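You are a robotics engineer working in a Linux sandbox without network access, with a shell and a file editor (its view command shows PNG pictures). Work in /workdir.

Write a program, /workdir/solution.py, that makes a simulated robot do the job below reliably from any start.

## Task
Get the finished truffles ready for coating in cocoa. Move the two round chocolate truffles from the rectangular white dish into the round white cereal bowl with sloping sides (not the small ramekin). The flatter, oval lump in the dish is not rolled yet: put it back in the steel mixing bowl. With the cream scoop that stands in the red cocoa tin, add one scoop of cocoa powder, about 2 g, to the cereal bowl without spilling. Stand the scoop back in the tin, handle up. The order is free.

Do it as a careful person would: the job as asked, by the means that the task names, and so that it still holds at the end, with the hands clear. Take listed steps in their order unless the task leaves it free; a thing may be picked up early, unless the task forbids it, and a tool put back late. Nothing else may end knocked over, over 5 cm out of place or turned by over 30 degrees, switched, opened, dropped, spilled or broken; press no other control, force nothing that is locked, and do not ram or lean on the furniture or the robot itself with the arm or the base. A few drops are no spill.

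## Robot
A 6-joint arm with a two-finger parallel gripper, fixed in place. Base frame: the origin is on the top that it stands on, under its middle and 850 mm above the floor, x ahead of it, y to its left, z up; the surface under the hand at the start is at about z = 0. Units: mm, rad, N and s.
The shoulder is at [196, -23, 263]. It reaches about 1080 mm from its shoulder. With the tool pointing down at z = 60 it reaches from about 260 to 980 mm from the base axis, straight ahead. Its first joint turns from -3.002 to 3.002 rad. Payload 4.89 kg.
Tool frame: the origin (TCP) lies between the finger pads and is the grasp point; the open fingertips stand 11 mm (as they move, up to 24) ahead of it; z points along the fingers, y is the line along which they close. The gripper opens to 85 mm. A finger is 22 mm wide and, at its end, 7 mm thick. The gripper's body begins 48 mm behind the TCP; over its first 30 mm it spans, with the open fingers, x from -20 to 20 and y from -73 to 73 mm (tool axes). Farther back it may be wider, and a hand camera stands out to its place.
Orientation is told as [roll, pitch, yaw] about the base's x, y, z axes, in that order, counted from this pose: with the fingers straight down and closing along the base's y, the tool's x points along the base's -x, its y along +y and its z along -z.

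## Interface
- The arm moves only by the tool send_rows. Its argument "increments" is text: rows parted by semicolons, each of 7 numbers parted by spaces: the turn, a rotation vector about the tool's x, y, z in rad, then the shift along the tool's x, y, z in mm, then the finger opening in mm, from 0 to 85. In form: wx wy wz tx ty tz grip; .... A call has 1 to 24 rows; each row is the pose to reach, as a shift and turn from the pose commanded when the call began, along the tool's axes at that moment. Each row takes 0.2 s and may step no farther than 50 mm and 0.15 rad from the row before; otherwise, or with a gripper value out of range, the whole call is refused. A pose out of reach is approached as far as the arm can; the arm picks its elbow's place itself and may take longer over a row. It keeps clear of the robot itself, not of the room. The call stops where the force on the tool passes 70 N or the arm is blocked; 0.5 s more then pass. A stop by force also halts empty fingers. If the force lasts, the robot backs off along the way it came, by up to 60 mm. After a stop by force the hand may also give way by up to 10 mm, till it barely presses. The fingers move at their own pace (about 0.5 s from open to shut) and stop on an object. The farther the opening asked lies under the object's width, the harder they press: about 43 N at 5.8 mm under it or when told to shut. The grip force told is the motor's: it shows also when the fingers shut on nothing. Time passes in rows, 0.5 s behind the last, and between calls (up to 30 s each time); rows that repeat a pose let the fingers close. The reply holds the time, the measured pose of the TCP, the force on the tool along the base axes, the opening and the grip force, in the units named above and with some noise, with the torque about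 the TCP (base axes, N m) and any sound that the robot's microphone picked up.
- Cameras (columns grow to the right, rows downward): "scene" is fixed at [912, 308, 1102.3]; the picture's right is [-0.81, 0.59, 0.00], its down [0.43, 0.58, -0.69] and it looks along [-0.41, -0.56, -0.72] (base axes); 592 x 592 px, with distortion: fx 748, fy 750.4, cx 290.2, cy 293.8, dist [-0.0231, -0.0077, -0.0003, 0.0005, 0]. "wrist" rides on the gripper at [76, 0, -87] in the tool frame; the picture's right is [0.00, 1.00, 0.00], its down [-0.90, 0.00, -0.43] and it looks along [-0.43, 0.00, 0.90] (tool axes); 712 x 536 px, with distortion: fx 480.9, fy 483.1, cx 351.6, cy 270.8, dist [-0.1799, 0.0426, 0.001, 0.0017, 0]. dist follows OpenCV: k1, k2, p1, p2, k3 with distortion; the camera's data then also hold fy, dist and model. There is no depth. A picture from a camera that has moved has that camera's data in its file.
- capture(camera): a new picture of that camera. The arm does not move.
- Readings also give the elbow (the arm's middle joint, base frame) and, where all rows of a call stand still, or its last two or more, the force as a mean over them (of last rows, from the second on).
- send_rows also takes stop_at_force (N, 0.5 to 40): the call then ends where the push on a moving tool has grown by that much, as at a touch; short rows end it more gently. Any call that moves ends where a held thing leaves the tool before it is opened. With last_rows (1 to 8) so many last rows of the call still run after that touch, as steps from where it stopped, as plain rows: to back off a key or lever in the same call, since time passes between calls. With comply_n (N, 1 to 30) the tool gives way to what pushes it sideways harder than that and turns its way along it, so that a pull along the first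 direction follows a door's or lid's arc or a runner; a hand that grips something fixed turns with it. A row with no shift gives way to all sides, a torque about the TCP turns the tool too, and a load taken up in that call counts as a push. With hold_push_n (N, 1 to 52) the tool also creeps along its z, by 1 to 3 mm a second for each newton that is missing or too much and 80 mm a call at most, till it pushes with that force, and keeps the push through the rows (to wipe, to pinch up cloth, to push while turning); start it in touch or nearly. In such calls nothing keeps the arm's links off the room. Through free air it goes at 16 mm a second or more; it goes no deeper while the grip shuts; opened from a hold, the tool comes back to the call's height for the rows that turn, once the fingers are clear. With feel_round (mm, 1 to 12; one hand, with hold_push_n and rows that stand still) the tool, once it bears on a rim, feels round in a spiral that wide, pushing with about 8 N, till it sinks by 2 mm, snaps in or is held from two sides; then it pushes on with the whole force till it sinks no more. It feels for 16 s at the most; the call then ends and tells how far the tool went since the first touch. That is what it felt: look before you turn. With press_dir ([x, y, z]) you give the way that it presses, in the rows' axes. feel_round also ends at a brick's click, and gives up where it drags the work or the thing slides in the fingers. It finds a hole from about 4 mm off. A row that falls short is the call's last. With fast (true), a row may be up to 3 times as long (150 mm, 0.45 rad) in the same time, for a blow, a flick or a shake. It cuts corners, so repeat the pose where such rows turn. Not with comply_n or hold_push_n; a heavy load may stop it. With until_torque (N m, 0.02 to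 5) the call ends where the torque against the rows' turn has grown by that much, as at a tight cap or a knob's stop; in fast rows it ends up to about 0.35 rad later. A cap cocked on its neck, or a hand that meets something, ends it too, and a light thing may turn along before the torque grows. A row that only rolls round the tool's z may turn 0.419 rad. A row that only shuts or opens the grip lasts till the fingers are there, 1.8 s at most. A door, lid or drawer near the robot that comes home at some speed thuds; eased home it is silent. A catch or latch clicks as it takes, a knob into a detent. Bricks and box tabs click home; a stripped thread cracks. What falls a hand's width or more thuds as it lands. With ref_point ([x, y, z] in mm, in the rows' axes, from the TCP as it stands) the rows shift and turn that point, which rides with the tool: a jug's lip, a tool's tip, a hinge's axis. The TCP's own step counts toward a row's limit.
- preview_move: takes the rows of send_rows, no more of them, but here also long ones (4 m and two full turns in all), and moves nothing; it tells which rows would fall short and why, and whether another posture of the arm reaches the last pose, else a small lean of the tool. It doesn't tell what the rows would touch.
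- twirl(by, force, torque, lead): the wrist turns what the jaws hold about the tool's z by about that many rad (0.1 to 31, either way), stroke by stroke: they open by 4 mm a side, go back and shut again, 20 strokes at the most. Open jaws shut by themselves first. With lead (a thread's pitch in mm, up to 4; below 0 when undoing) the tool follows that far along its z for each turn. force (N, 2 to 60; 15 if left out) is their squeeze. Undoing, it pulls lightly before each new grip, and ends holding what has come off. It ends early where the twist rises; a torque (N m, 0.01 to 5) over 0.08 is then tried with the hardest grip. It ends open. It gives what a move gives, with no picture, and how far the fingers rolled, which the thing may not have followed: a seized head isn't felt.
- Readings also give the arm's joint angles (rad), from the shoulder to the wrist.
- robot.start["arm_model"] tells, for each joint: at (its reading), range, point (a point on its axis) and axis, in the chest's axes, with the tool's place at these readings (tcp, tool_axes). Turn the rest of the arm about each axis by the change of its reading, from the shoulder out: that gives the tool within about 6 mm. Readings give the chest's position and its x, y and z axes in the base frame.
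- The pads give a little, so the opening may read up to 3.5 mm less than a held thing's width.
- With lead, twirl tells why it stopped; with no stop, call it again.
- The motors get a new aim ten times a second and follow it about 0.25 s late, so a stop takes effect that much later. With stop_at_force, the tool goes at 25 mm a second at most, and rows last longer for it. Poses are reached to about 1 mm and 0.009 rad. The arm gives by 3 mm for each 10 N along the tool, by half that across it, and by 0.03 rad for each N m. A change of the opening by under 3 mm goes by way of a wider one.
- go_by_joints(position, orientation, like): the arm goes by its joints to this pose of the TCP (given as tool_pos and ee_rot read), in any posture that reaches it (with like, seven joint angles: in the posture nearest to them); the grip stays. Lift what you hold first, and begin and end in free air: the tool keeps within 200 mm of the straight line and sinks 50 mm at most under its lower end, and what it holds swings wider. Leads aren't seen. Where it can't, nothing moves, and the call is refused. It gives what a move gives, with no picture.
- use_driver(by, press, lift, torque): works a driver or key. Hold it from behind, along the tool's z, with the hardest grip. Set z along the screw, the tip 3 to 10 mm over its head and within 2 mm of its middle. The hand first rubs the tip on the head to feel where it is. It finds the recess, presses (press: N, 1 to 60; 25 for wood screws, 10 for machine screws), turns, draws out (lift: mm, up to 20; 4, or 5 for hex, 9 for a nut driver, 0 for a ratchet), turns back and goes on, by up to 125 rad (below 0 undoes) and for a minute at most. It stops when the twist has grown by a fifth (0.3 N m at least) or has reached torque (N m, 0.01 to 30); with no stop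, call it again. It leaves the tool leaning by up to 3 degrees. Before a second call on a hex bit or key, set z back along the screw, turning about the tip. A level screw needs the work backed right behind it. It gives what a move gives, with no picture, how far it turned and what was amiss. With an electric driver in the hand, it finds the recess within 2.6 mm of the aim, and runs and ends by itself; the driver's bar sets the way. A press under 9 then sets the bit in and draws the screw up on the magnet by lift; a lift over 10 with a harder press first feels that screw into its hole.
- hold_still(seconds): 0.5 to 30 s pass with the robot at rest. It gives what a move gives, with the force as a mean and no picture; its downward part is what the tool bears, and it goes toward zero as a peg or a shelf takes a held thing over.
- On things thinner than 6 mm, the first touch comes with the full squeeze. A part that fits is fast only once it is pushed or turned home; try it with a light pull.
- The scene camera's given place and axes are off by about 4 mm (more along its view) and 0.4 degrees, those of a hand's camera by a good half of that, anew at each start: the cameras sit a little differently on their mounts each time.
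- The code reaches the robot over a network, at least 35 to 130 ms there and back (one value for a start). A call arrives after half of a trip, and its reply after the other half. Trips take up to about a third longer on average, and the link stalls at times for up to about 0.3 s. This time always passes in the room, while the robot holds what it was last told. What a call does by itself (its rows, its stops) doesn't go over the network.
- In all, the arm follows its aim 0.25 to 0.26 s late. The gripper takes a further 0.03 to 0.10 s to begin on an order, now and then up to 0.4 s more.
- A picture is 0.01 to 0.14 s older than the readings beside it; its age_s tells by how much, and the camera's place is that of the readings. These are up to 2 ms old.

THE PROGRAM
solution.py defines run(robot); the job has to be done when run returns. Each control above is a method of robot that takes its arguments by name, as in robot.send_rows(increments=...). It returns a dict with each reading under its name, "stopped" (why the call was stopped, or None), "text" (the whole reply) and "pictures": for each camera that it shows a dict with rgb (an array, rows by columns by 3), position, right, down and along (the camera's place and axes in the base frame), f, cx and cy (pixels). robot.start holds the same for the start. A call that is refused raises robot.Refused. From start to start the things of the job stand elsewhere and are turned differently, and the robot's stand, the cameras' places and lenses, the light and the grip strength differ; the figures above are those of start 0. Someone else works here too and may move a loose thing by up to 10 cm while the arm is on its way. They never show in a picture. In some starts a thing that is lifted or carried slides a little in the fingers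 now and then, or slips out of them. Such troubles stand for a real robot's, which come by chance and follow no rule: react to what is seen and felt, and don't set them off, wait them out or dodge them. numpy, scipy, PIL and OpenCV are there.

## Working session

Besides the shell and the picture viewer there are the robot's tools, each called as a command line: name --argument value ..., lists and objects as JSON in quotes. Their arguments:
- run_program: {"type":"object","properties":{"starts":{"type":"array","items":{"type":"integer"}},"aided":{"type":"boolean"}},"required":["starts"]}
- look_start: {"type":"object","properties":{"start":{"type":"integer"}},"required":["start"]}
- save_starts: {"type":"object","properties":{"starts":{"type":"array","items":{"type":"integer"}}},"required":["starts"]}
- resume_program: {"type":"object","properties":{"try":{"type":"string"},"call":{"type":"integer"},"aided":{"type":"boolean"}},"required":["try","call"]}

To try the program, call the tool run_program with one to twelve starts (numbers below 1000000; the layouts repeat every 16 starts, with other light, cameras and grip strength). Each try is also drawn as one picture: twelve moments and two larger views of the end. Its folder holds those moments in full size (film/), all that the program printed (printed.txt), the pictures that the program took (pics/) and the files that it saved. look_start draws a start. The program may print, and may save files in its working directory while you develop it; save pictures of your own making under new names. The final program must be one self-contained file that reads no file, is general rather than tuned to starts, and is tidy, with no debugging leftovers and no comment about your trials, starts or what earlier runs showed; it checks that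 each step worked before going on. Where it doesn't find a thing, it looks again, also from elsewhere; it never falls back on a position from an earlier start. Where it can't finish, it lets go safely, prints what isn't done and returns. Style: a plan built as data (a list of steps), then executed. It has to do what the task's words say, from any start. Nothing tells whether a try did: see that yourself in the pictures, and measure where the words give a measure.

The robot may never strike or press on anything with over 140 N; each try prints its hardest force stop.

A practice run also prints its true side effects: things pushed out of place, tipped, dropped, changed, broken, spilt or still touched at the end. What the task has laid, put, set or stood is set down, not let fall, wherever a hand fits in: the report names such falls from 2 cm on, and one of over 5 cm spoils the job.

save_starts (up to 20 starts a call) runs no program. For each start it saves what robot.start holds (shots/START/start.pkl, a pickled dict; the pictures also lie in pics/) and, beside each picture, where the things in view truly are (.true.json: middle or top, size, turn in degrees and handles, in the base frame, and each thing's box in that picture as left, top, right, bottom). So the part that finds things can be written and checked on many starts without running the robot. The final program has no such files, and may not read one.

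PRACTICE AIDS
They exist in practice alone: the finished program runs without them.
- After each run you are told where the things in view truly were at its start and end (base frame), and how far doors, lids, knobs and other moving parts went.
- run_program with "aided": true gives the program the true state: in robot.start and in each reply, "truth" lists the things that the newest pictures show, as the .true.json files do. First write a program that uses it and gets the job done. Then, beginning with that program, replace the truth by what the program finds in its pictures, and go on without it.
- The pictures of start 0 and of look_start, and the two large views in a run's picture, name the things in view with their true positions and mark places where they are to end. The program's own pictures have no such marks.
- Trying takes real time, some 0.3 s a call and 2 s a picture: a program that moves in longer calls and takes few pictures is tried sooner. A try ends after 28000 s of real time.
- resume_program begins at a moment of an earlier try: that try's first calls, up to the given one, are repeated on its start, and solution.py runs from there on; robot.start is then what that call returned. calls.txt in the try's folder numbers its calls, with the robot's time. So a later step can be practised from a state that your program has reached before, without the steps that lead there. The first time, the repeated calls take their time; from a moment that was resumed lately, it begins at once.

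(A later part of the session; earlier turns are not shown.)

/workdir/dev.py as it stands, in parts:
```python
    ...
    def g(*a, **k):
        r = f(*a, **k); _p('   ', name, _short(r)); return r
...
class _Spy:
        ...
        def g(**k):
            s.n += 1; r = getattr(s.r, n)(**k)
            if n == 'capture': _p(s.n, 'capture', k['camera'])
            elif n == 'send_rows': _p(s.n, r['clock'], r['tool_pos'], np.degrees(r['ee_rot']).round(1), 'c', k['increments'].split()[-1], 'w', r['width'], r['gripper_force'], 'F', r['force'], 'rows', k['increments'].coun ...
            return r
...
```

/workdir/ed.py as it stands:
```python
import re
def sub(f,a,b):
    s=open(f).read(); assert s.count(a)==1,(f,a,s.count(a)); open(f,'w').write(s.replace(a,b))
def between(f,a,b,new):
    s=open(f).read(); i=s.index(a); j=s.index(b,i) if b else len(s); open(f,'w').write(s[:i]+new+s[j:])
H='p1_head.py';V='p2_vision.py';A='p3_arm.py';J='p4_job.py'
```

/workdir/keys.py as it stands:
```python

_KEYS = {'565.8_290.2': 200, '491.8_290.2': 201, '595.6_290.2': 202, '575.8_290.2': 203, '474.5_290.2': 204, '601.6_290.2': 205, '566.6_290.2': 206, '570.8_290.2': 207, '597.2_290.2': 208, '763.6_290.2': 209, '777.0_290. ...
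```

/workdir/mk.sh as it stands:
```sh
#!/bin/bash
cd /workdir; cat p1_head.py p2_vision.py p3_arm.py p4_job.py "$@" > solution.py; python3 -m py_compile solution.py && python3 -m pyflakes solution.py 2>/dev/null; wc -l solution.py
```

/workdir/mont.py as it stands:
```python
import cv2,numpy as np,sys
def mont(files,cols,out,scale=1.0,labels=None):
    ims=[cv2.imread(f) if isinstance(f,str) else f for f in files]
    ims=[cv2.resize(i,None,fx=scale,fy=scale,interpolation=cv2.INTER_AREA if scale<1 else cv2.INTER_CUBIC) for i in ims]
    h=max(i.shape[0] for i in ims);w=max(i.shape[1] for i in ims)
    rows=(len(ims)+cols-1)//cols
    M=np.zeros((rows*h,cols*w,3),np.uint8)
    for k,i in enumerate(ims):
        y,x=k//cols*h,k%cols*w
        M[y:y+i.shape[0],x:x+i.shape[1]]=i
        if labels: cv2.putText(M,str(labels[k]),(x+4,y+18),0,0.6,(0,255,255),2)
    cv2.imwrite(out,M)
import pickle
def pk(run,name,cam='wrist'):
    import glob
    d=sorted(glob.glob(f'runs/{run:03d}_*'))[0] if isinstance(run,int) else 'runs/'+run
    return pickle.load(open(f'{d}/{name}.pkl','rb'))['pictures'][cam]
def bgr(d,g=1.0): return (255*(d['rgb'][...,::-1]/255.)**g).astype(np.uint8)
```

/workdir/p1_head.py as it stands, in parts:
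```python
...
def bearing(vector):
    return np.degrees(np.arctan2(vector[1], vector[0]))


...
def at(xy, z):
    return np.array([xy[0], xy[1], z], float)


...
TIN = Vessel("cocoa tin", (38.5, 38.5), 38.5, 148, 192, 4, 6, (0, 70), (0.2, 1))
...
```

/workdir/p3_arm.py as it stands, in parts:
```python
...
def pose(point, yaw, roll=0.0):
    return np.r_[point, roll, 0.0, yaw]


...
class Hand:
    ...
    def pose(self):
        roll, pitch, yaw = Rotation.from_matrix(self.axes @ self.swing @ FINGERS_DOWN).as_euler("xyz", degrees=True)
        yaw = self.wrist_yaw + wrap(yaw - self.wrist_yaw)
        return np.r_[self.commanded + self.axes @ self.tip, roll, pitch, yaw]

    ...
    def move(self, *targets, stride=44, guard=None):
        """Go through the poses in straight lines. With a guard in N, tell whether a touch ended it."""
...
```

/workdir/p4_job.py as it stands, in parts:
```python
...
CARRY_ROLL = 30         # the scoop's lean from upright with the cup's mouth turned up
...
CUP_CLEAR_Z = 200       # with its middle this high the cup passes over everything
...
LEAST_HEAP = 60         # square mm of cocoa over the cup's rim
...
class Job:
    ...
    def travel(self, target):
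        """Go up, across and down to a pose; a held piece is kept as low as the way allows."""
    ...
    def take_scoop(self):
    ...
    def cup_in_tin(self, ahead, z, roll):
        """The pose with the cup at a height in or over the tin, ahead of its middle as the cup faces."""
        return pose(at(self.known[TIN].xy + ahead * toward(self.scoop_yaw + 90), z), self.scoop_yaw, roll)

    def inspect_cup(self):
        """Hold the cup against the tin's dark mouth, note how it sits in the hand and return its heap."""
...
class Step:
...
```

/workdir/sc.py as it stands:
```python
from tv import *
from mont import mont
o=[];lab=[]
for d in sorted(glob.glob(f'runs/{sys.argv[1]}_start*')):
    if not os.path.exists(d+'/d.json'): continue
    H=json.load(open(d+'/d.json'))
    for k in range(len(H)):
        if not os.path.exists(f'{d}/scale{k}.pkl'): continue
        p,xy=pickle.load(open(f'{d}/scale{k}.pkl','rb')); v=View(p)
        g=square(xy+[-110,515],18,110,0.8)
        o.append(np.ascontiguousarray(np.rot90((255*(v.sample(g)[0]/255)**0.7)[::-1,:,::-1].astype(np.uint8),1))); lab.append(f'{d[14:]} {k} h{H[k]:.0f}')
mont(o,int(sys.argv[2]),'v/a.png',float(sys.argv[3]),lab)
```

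View /workdir/v/a.png

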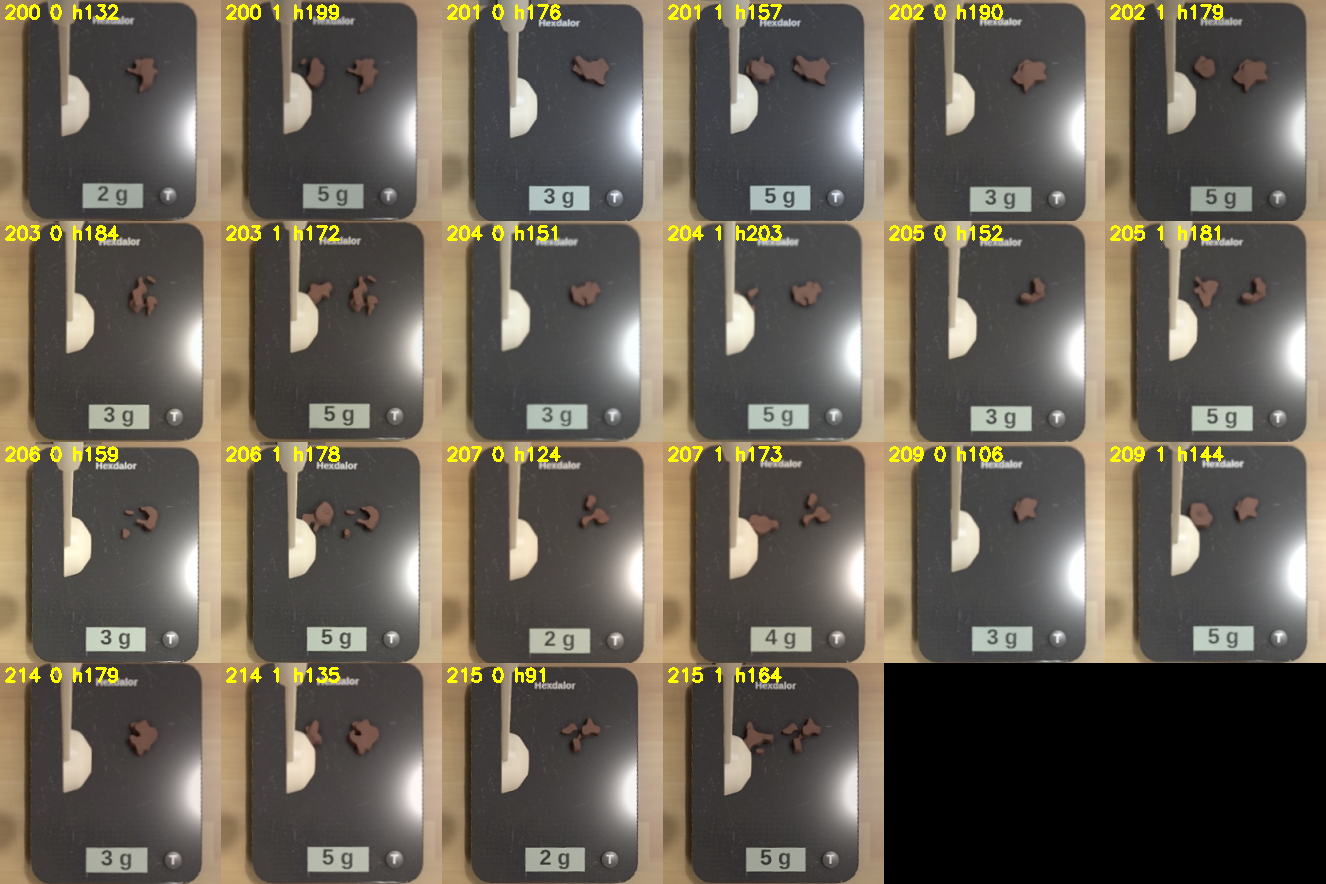

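View /workdir/v/c.png

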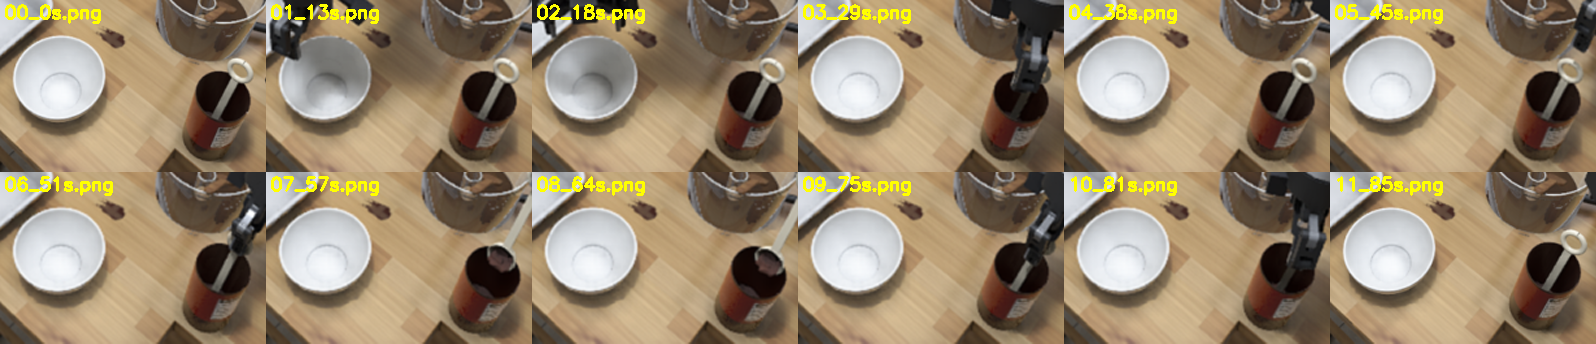

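```bash
cd /workdir
cat > dev_scale.py <<'EOF'

import pickle
def _scale(job):
    h = job.hand; out = []; ahead, roll = _VAR(_case(job))
    job.take_scoop()
    z = h.pose[2]
    h.move(job.cup_in_tin(ahead, z + 2, roll), stride=4)
    h.move(job.cup_in_tin(ahead, 70, roll), job.cup_in_tin(4.5, TIN.height + 25, 12), stride=8)
    heap = job.inspect_cup(); out.append(float(heap)); json.dump(out, open('d.json', 'w'))
    h.move(job.cup_in_tin(4.5, CUP_CLEAR_Z, CARRY_ROLL), stride=10)
    xy = job.known[TIN].xy + [-70, 480]; yaw = bearing(xy) - 5
    job.travel(pose(at(xy, 200), yaw, 30))
    h.move(pose(at(xy, 80), yaw, 30), stride=16)
    h.move(pose(at(xy, 80), yaw, -45), stride=16); h.robot.hold_still(seconds=0.5)
    h.move(pose(at(xy, 80), yaw, 30), pose(at(xy, 200), yaw, 30), stride=20)
    h.move(pose(at(job.known[TIN].xy + [-135, 560], 130), 0, 0), stride=20); h.robot.hold_still(seconds=2)
    pickle.dump((h.robot.capture(camera='wrist')['pictures']['wrist'], job.known[TIN].xy), open('scale0.pkl', 'wb'))
def _case(job):
    p = job.robot.start['pictures']['scene']; return _KEYS['%.1f_%.1f' % (p['f'], p['cx'])] - 200
_VAR = lambda c: (2.0 - c, 12)
PLAN = PLAN[:2] + [Step('scale', _scale, attempts=1)]
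EOF
./mk.sh dev.py keys.py dev_scale.py
```

```text
1168 solution.py
```

run_program --starts '[200,201,202,203,204,205,206,207,208,209,210,211]'

```text
start 200: the program ran to its end; ended at 83 s after 29 calls; force stops 0; side effects: cocoa scoop is still touched; something was spilt; picture: runs/027_start200/film.png
truly, at the start (base frame, mm): chocolate truffle middle [688.0, -537.0, 20.0]; cereal bowl middle [612.0, -327.0, 34.0], turned -156.0 degrees; chocolate truffle middle [683.0, -587.0, 21.0]; truffle mix lump middle [633.0, -636.0, 16.0]; steel mixing bowl middle [247.0, -613.0, 55.0], turned 6.0 degrees; cream scoop middle [507.0, -150.0, 96.0], turned 180.0 degrees; red cocoa tin middle [530.0, -150.0, 74.0], turned -90.0 degrees; chocolate truffle mix middle [249.0, -610.0, 17.0]; food processor bowl middle [333.0, -261.0, 73.0], turned -155.0 degrees; wooden spatula middle [367.0, -249.0, 85.0], turned 10.0 degrees
truly, at the end (base frame, mm): chocolate truffle middle [688.0, -537.0, 20.0]; cereal bowl middle [612.0, -327.0, 34.0], turned -156.0 degrees; chocolate truffle middle [683.0, -587.0, 21.0]; truffle mix lump middle [633.0, -636.0, 16.0]; steel mixing bowl middle [247.0, -613.0, 55.0], turned 6.0 degrees; cream scoop middle [394.0, 404.0, 208.0], turned -141.0 degrees; red cocoa tin middle [530.0, -150.0, 74.0], turned -90.0 degrees; kitchen scale middle [420.0, 360.0, 9.0], turned -90.0 degrees; kitchen scale tare button middle [334.0, 305.0, 19.0], slid to -0.0 (shut 0.0, open 2.0)
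truly, parts that move: kitchen scale tare button slides from 0 (shut) to 2 (open) mm: -0 at the start, -0 to -0 on the way, -0 at the end
All done.

start 201: the program ran to its end; ended at 89 s after 31 calls; force stops 0; side effects: cocoa scoop is still touched; something was spilt; picture: runs/027_start201/film.png
truly, at the start (base frame, mm): chocolate truffle middle [688.0, -487.0, 20.0]; cereal bowl middle [635.0, -264.0, 34.0], turned -164.0 degrees; chocolate truffle middle [683.0, -537.0, 21.0]; truffle mix lump middle [633.0, -586.0, 16.0]; steel mixing bowl middle [320.0, -583.0, 55.0], turned 89.0 degrees; cream scoop middle [507.0, -100.0, 96.0], turned 180.0 degrees; red cocoa tin middle [530.0, -100.0, 74.0], turned -90.0 degrees; wooden spatula middle [367.0, -199.0, 85.0], turned 10.0 degrees; food processor bowl middle [333.0, -211.0, 73.0], turned -155.0 degrees; chocolate truffle mix middle [317.0, -581.0, 17.0]
truly, at the end (base frame, mm): chocolate truffle middle [688.0, -487.0, 20.0]; cereal bowl middle [635.0, -264.0, 34.0], turned -164.0 degrees; chocolate truffle middle [683.0, -537.0, 21.0]; truffle mix lump middle [633.0, -586.0, 16.0]; steel mixing bowl middle [320.0, -583.0, 55.0], turned 89.0 degrees; cream scoop middle [393.0, 452.0, 207.0], turned -31.0 degrees; red cocoa tin middle [530.0, -100.0, 74.0], turned -90.0 degrees; kitchen scale middle [420.0, 410.0, 9.0], turned -90.0 degrees; kitchen scale tare button middle [334.0, 355.0, 19.0], slid to -0.0 (shut 0.0, open 2.0); ramekin middle [220.0, 210.0, 23.0], turned -90.0 degrees
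truly, parts that move: kitchen scale tare button slides from 0 (shut) to 2 (open) mm: -0 at the start, -0 to -0 on the way, -0 at the end
All done.

start 202: the program ran to its end; ended at 87 s after 31 calls; force stops 0; side effects: cocoa scoop is still touched; something was spilt; picture: runs/027_start202/film.png
truly, at the start (base frame, mm): chocolate truffle middle [688.0, -538.0, 20.0]; cereal bowl middle [615.0, -355.0, 34.0], turned 13.0 degrees; chocolate truffle middle [683.0, -588.0, 21.0]; truffle mix lump middle [633.0, -636.0, 16.0]; steel mixing bowl middle [283.0, -599.0, 55.0], turned 97.0 degrees; cream scoop middle [507.0, -150.0, 96.0], turned 180.0 degrees; red cocoa tin middle [530.0, -150.0, 74.0], turned -90.0 degrees; wooden spatula middle [366.0, -249.0, 85.0], turned 10.0 degrees; food processor bowl middle [333.0, -261.0, 73.0], turned -155.0 degrees; sponge middle [330.0, 0.0, 16.0]
truly, at the end (base frame, mm): chocolate truffle middle [688.0, -538.0, 20.0]; cereal bowl middle [615.0, -355.0, 34.0], turned 13.0 degrees; chocolate truffle middle [683.0, -588.0, 21.0]; truffle mix lump middle [633.0, -636.0, 16.0]; steel mixing bowl middle [283.0, -599.0, 55.0], turned 97.0 degrees; cream scoop middle [395.0, 403.0, 206.0], turned -33.0 degrees; red cocoa tin middle [530.0, -150.0, 74.0], turned -90.0 degrees; kitchen scale middle [420.0, 360.0, 9.0], turned -90.0 degrees; kitchen scale tare button middle [334.0, 305.0, 19.0], slid to -0.0 (shut 0.0, open 2.0)
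truly, parts that move: kitchen scale tare button slides from 0 (shut) to 2 (open) mm: -0 at the start, -0 to -0 on the way, -0 at the end
All done.

start 203: the program ran to its end; ended at 83 s after 29 calls; force stops 0; side effects: cocoa scoop is still touched; something was spilt; picture: runs/027_start203/film.png
truly, at the start (base frame, mm): chocolate truffle middle [688.0, -437.0, 20.0]; cereal bowl middle [667.0, -243.0, 34.0], turned 84.0 degrees; chocolate truffle middle [683.0, -487.0, 21.0]; truffle mix lump middle [633.0, -536.0, 16.0]; steel mixing bowl middle [285.0, -509.0, 55.0], turned -75.0 degrees; cream scoop middle [507.0, -50.0, 96.0], turned 180.0 degrees; red cocoa tin middle [530.0, -50.0, 74.0], turned -90.0 degrees; cocoa tin top [530.0, -50.0, 4.0], turned -90.0 degrees; wooden spatula middle [367.0, -149.0, 85.0], turned 10.0 degrees; food processor bowl middle [333.0, -161.0, 73.0], turned -155.0 degrees
truly, at the end (base frame, mm): chocolate truffle middle [688.0, -437.0, 20.0]; cereal bowl middle [667.0, -243.0, 34.0], turned 84.0 degrees; chocolate truffle middle [683.0, -487.0, 21.0]; truffle mix lump middle [633.0, -536.0, 16.0]; steel mixing bowl middle [285.0, -509.0, 55.0], turned -75.0 degrees; cream scoop middle [398.0, 504.0, 206.0], turned -8.0 degrees; red cocoa tin middle [530.0, -50.0, 74.0], turned -90.0 degrees; kitchen scale middle [420.0, 460.0, 9.0], turned -90.0 degrees; kitchen scale tare button middle [334.0, 405.0, 19.0], slid to -0.0 (shut 0.0, open 2.0); ramekin middle [220.0, 260.0, 23.0], turned -90.0 degrees
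truly, parts that move: kitchen scale tare button slides from 0 (shut) to 2 (open) mm: -0 at the start, -0 to -0 on the way, -0 at the end
All done.

start 204: the program ran to its end; ended at 88 s after 31 calls; force stops 0; side effects: cocoa scoop is still touched; something was spilt; picture: runs/027_start204/film.png
truly, at the start (base frame, mm): chocolate truffle middle [688.0, -487.0, 20.0]; cereal bowl middle [587.0, -306.0, 34.0], turned -104.0 degrees; chocolate truffle middle [683.0, -537.0, 21.0]; truffle mix lump middle [633.0, -586.0, 16.0]; steel mixing bowl middle [298.0, -585.0, 55.0], turned -70.0 degrees; cream scoop middle [507.0, -100.0, 96.0], turned 180.0 degrees; red cocoa tin middle [530.0, -100.0, 74.0], turned -90.0 degrees; cocoa tin top [530.0, -100.0, 4.0], turned -90.0 degrees; wooden spatula middle [367.0, -199.0, 85.0], turned 10.0 degrees; sponge middle [330.0, 50.0, 16.0]; food processor bowl middle [333.0, -211.0, 73.0], turned -155.0 degrees
truly, at the end (base frame, mm): chocolate truffle middle [688.0, -487.0, 20.0]; cereal bowl middle [587.0, -306.0, 34.0], turned -104.0 degrees; chocolate truffle middle [683.0, -537.0, 21.0]; truffle mix lump middle [633.0, -586.0, 16.0]; steel mixing bowl middle [298.0, -585.0, 55.0], turned -70.0 degrees; cream scoop middle [394.0, 454.0, 206.0], turned -3.0 degrees; red cocoa tin middle [530.0, -100.0, 74.0], turned -90.0 degrees; kitchen scale middle [420.0, 410.0, 9.0], turned -90.0 degrees; kitchen scale tare button middle [334.0, 355.0, 19.0], slid to -0.0 (shut 0.0, open 2.0); ramekin middle [220.0, 210.0, 23.0], turned -90.0 degrees
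truly, parts that move: kitchen scale tare button slides from 0 (shut) to 2 (open) mm: -0 at the start, -0 to -0 on the way, -0 at the end
All done.

start 205: the program ran to its end; ended at 90 s after 31 calls; force stops 0; side effects: cocoa scoop is still touched; something was spilt; picture: runs/027_start205/film.png
truly, at the start (base frame, mm): chocolate truffle middle [688.0, -488.0, 20.0]; cereal bowl middle [597.0, -264.0, 34.0], turned 133.0 degrees; chocolate truffle middle [683.0, -538.0, 21.0]; truffle mix lump middle [633.0, -586.0, 16.0]; steel mixing bowl middle [313.0, -552.0, 55.0], turned -67.0 degrees; cream scoop middle [507.0, -100.0, 96.0], turned 180.0 degrees; red cocoa tin middle [530.0, -100.0, 74.0], turned -90.0 degrees; cocoa tin top [530.0, -100.0, 4.0], turned -90.0 degrees; wooden spatula middle [366.0, -199.0, 85.0], turned 10.0 degrees
truly, at the end (base frame, mm): chocolate truffle middle [688.0, -488.0, 20.0]; cereal bowl middle [597.0, -264.0, 34.0], turned 133.0 degrees; chocolate truffle middle [683.0, -538.0, 21.0]; truffle mix lump middle [633.0, -586.0, 16.0]; steel mixing bowl middle [313.0, -552.0, 55.0], turned -67.0 degrees; cream scoop middle [392.0, 452.0, 204.0], turned 173.0 degrees; red cocoa tin middle [529.0, -100.0, 74.0], turned -90.0 degrees; kitchen scale middle [420.0, 410.0, 9.0], turned -90.0 degrees; kitchen scale tare button middle [334.0, 355.0, 19.0], slid to -0.0 (shut 0.0, open 2.0)
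truly, parts that move: kitchen scale tare button slides from 0 (shut) to 2 (open) mm: -0 at the start, -0 to -0 on the way, -0 at the end
All done.

start 206: the program ran to its end; ended at 82 s after 29 calls; force stops 0; side effects: cocoa scoop is still touched; something was spilt; picture: runs/027_start206/film.png
truly, at the start (base frame, mm): chocolate truffle middle [688.0, -487.0, 20.0]; cereal bowl middle [571.0, -263.0, 34.0], turned 99.0 degrees; chocolate truffle middle [683.0, -537.0, 21.0]; truffle mix lump middle [633.0, -586.0, 16.0]; steel mixing bowl middle [316.0, -599.0, 55.0], turned -101.0 degrees; cream scoop middle [507.0, -100.0, 96.0], turned 180.0 degrees; red cocoa tin middle [530.0, -100.0, 74.0], turned -90.0 degrees; wooden spatula middle [367.0, -199.0, 85.0], turned 10.0 degrees; food processor bowl middle [333.0, -211.0, 73.0], turned -155.0 degrees
truly, at the end (base frame, mm): chocolate truffle middle [688.0, -487.0, 20.0]; cereal bowl middle [571.0, -263.0, 34.0], turned 99.0 degrees; chocolate truffle middle [683.0, -537.0, 21.0]; truffle mix lump middle [633.0, -586.0, 16.0]; steel mixing bowl middle [316.0, -599.0, 55.0], turned -101.0 degrees; cream scoop middle [392.0, 451.0, 206.0], turned 160.0 degrees; red cocoa tin middle [530.0, -100.0, 74.0], turned -90.0 degrees; kitchen scale middle [420.0, 410.0, 9.0], turned -90.0 degrees; kitchen scale tare button middle [334.0, 355.0, 19.0], slid to -0.0 (shut 0.0, open 2.0); lid middle [190.0, 450.0, 59.0], turned -90.0 degrees; food box middle [190.0, 450.0, 30.0], turned -90.0 degrees; ramekin middle [220.0, 210.0, 23.0], turned -90.0 degrees
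truly, parts that move: kitchen scale tare button slides from 0 (shut) to 2 (open) mm: -0 at the start, -0 to -0 on the way, -0 at the end
All done.

start 207: the program ran to its end; ended at 89 s after 31 calls; force stops 0; side effects: cocoa scoop is still touched; something was spilt; picture: runs/027_start207/film.png
truly, at the start (base frame, mm): chocolate truffle middle [688.0, -488.0, 20.0]; cereal bowl middle [647.0, -324.0, 34.0], turned -80.0 degrees; chocolate truffle middle [683.0, -538.0, 21.0]; truffle mix lump middle [633.0, -586.0, 16.0]; steel mixing bowl middle [165.0, -553.0, 55.0], turned 97.0 degrees; cream scoop middle [507.0, -100.0, 96.0], turned 180.0 degrees; red cocoa tin middle [530.0, -100.0, 74.0], turned -90.0 degrees; cocoa tin top [530.0, -100.0, 4.0], turned -90.0 degrees; chocolate truffle mix middle [162.0, -552.0, 17.0]
truly, at the end (base frame, mm): chocolate truffle middle [688.0, -488.0, 20.0]; cereal bowl middle [647.0, -324.0, 34.0], turned -80.0 degrees; chocolate truffle middle [683.0, -538.0, 21.0]; truffle mix lump middle [633.0, -586.0, 16.0]; steel mixing bowl middle [165.0, -553.0, 55.0], turned 97.0 degrees; cream scoop middle [393.0, 452.0, 206.0], turned 67.0 degrees; red cocoa tin middle [529.0, -100.0, 74.0], turned -90.0 degrees; kitchen scale middle [420.0, 410.0, 9.0], turned -90.0 degrees; kitchen scale tare button middle [334.0, 355.0, 19.0], slid to -0.0 (shut 0.0, open 2.0); ramekin middle [220.0, 210.0, 23.0], turned -90.0 degrees
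truly, parts that move: kitchen scale tare button slides from 0 (shut) to 2 (open) mm: -0 at the start, -0 to -0 on the way, -0 at the end
All done.

start 208: the program ran to its end; ended at 89 s after 31 calls; force stops 0; side effects: cocoa scoop is still touched; something was spilt; picture: runs/027_start208/film.png
truly, at the start (base frame, mm): chocolate truffle middle [688.0, -537.0, 20.0]; cereal bowl middle [636.0, -379.0, 34.0], turned 5.0 degrees; chocolate truffle middle [683.0, -587.0, 21.0]; truffle mix lump middle [633.0, -636.0, 16.0]; steel mixing bowl middle [248.0, -574.0, 55.0], turned 81.0 degrees; cream scoop middle [507.0, -150.0, 96.0], turned 180.0 degrees; red cocoa tin middle [530.0, -150.0, 74.0], turned -90.0 degrees; sponge middle [330.0, 0.0, 16.0]; wooden spatula middle [367.0, -249.0, 85.0], turned 10.0 degrees
truly, at the end (base frame, mm): chocolate truffle middle [688.0, -537.0, 20.0]; cereal bowl middle [636.0, -379.0, 34.0], turned 5.0 degrees; chocolate truffle middle [683.0, -587.0, 21.0]; truffle mix lump middle [633.0, -636.0, 16.0]; steel mixing bowl middle [248.0, -574.0, 55.0], turned 81.0 degrees; cream scoop middle [393.0, 407.0, 203.0], turned -95.0 degrees; red cocoa tin middle [529.0, -150.0, 74.0], turned -90.0 degrees; kitchen scale middle [420.0, 360.0, 9.0], turned -90.0 degrees; kitchen scale tare button middle [334.0, 305.0, 19.0], slid to -0.0 (shut 0.0, open 2.0); ramekin middle [220.0, 160.0, 23.0], turned -90.0 degrees
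truly, parts that move: kitchen scale tare button slides from 0 (shut) to 2 (open) mm: -0 at the start, -0 to -0 on the way, -0 at the end
All done.

start 209: the program ran to its end; ended at 84 s after 29 calls; force stops 0; side effects: cocoa scoop is still touched; something was spilt; picture: runs/027_start209/film.png
truly, at the start (base frame, mm): chocolate truffle middle [688.0, -537.0, 20.0]; cereal bowl middle [686.0, -288.0, 34.0], turned -8.0 degrees; chocolate truffle middle [683.0, -587.0, 21.0]; truffle mix lump middle [633.0, -636.0, 16.0]; steel mixing bowl middle [280.0, -658.0, 55.0], turned 179.0 degrees; cream scoop middle [507.0, -150.0, 96.0], turned 180.0 degrees; red cocoa tin middle [530.0, -150.0, 74.0], turned -90.0 degrees; wooden spatula middle [367.0, -249.0, 85.0], turned 10.0 degrees; food processor bowl middle [333.0, -261.0, 73.0], turned -155.0 degrees; chocolate truffle mix middle [278.0, -661.0, 17.0]
truly, at the end (base frame, mm): chocolate truffle middle [688.0, -537.0, 20.0]; cereal bowl middle [686.0, -288.0, 34.0], turned -8.0 degrees; chocolate truffle middle [683.0, -587.0, 21.0]; truffle mix lump middle [633.0, -636.0, 16.0]; steel mixing bowl middle [280.0, -658.0, 55.0], turned 179.0 degrees; cream scoop middle [396.0, 405.0, 207.0], turned -6.0 degrees; red cocoa tin middle [528.0, -150.0, 74.0], turned -89.0 degrees; kitchen scale middle [420.0, 360.0, 9.0], turned -90.0 degrees; kitchen scale tare button middle [334.0, 305.0, 19.0], slid to -0.0 (shut 0.0, open 2.0); ramekin middle [220.0, 160.0, 23.0], turned -90.0 degrees
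truly, parts that move: kitchen scale tare button slides from 0 (shut) to 2 (open) mm: -0 at the start, -0 to -0 on the way, -0 at the end
All done.

start 210: the program ran to its end; ended at 88 s after 31 calls; force stops 0; side effects: cocoa scoop is still touched; something was spilt; picture: runs/027_start210/film.png
truly, at the start (base frame, mm): chocolate truffle middle [688.0, -488.0, 20.0]; cereal bowl middle [628.0, -304.0, 34.0], turned -97.0 degrees; chocolate truffle middle [683.0, -538.0, 21.0]; truffle mix lump middle [633.0, -586.0, 16.0]; steel mixing bowl middle [151.0, -516.0, 55.0], turned 85.0 degrees; cream scoop middle [507.0, -100.0, 96.0], turned 180.0 degrees; red cocoa tin middle [530.0, -100.0, 74.0], turned -90.0 degrees; wooden spatula middle [366.0, -199.0, 85.0], turned 10.0 degrees; food processor bowl middle [333.0, -211.0, 73.0], turned -155.0 degrees; chocolate truffle mix middle [148.0, -514.0, 17.0]
truly, at the end (base frame, mm): chocolate truffle middle [688.0, -488.0, 20.0]; cereal bowl middle [628.0, -304.0, 34.0], turned -97.0 degrees; chocolate truffle middle [683.0, -538.0, 21.0]; truffle mix lump middle [633.0, -586.0, 16.0]; steel mixing bowl middle [151.0, -516.0, 55.0], turned 85.0 degrees; cream scoop middle [397.0, 455.0, 208.0], turned -135.0 degrees; red cocoa tin middle [527.0, -100.0, 74.0], turned -90.0 degrees; kitchen scale middle [420.0, 410.0, 9.0], turned -90.0 degrees; kitchen scale tare button middle [334.0, 355.0, 19.0], slid to -0.0 (shut 0.0, open 2.0)
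truly, parts that move: kitchen scale tare button slides from 0 (shut) to 2 (open) mm: -0 at the start, -0 to -0 on the way, -0 at the end
All done.

start 211: the program ran to its end; ended at 88 s after 31 calls; force stops 0; side effects: cocoa scoop is still touched; something was spilt; picture: runs/027_start211/film.png
truly, at the start (base frame, mm): chocolate truffle middle [688.0, -537.0, 20.0]; cereal bowl middle [684.0, -234.0, 34.0], turned -177.0 degrees; chocolate truffle middle [683.0, -587.0, 21.0]; truffle mix lump middle [633.0, -636.0, 16.0]; steel mixing bowl middle [342.0, -577.0, 55.0], turned 94.0 degrees; cream scoop middle [507.0, -150.0, 96.0], turned 180.0 degrees; red cocoa tin middle [530.0, -150.0, 74.0], turned -90.0 degrees; wooden spatula middle [367.0, -249.0, 85.0], turned 10.0 degrees; food processor bowl middle [333.0, -261.0, 73.0], turned -155.0 degrees
truly, at the end (base frame, mm): chocolate truffle middle [688.0, -537.0, 20.0]; cereal bowl middle [684.0, -234.0, 34.0], turned -177.0 degrees; chocolate truffle middle [683.0, -587.0, 21.0]; truffle mix lump middle [633.0, -636.0, 16.0]; steel mixing bowl middle [342.0, -577.0, 55.0], turned 94.0 degrees; cream scoop middle [393.0, 401.0, 206.0], turned -172.0 degrees; red cocoa tin middle [525.0, -150.0, 74.0], turned -90.0 degrees; kitchen scale middle [420.0, 360.0, 9.0], turned -90.0 degrees; kitchen scale tare button middle [334.0, 305.0, 19.0], slid to -0.0 (shut 0.0, open 2.0); ramekin middle [220.0, 160.0, 23.0], turned -90.0 degrees
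truly, parts that move: kitchen scale tare button slides from 0 (shut) to 2 (open) mm: -0 at the start, -0 to -0 on the way, -0 at the end
All done.
```

```bash
cd /workdir && python3 sc.py 027 6 0.7
```

```text
(no output)
```

View /workdir/v/a.png

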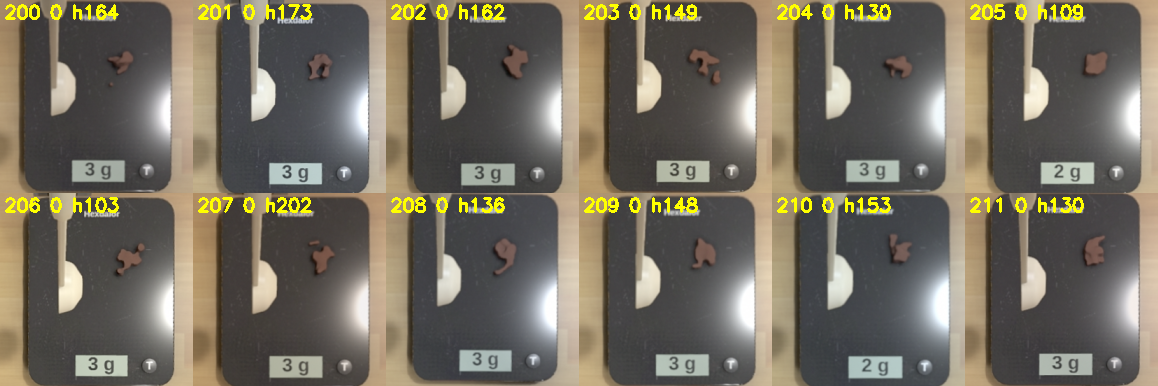

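```bash
cd /workdir; python3 - <<'EOF'
from ed import *
between('dev_scale.py',"    h.move(job.cup_in_tin(ahead, z + 2","    heap = job","""    h.move(job.cup_in_tin(1.3, z + 2, ahead), stride=8)
    h.move(job.cup_in_tin(1.3, 60, ahead), job.cup_in_tin(-3, 100, roll), stride=8); h.robot.hold_still(seconds=1)
    h.move(job.cup_in_tin(2, 110, 12), job.cup_in_tin(4.5, TIN.height + 25, 12), stride=8)
""")
sub('dev_scale.py',"_VAR = lambda c: (2.0 - c, 12)","_VAR = lambda c: ((-4, -4), (-12, -12), (-12, -22), (-12, -28))[c % 4]")
EOF
./mk.sh dev.py keys.py dev_scale.py
```

```text
1169 solution.py
```

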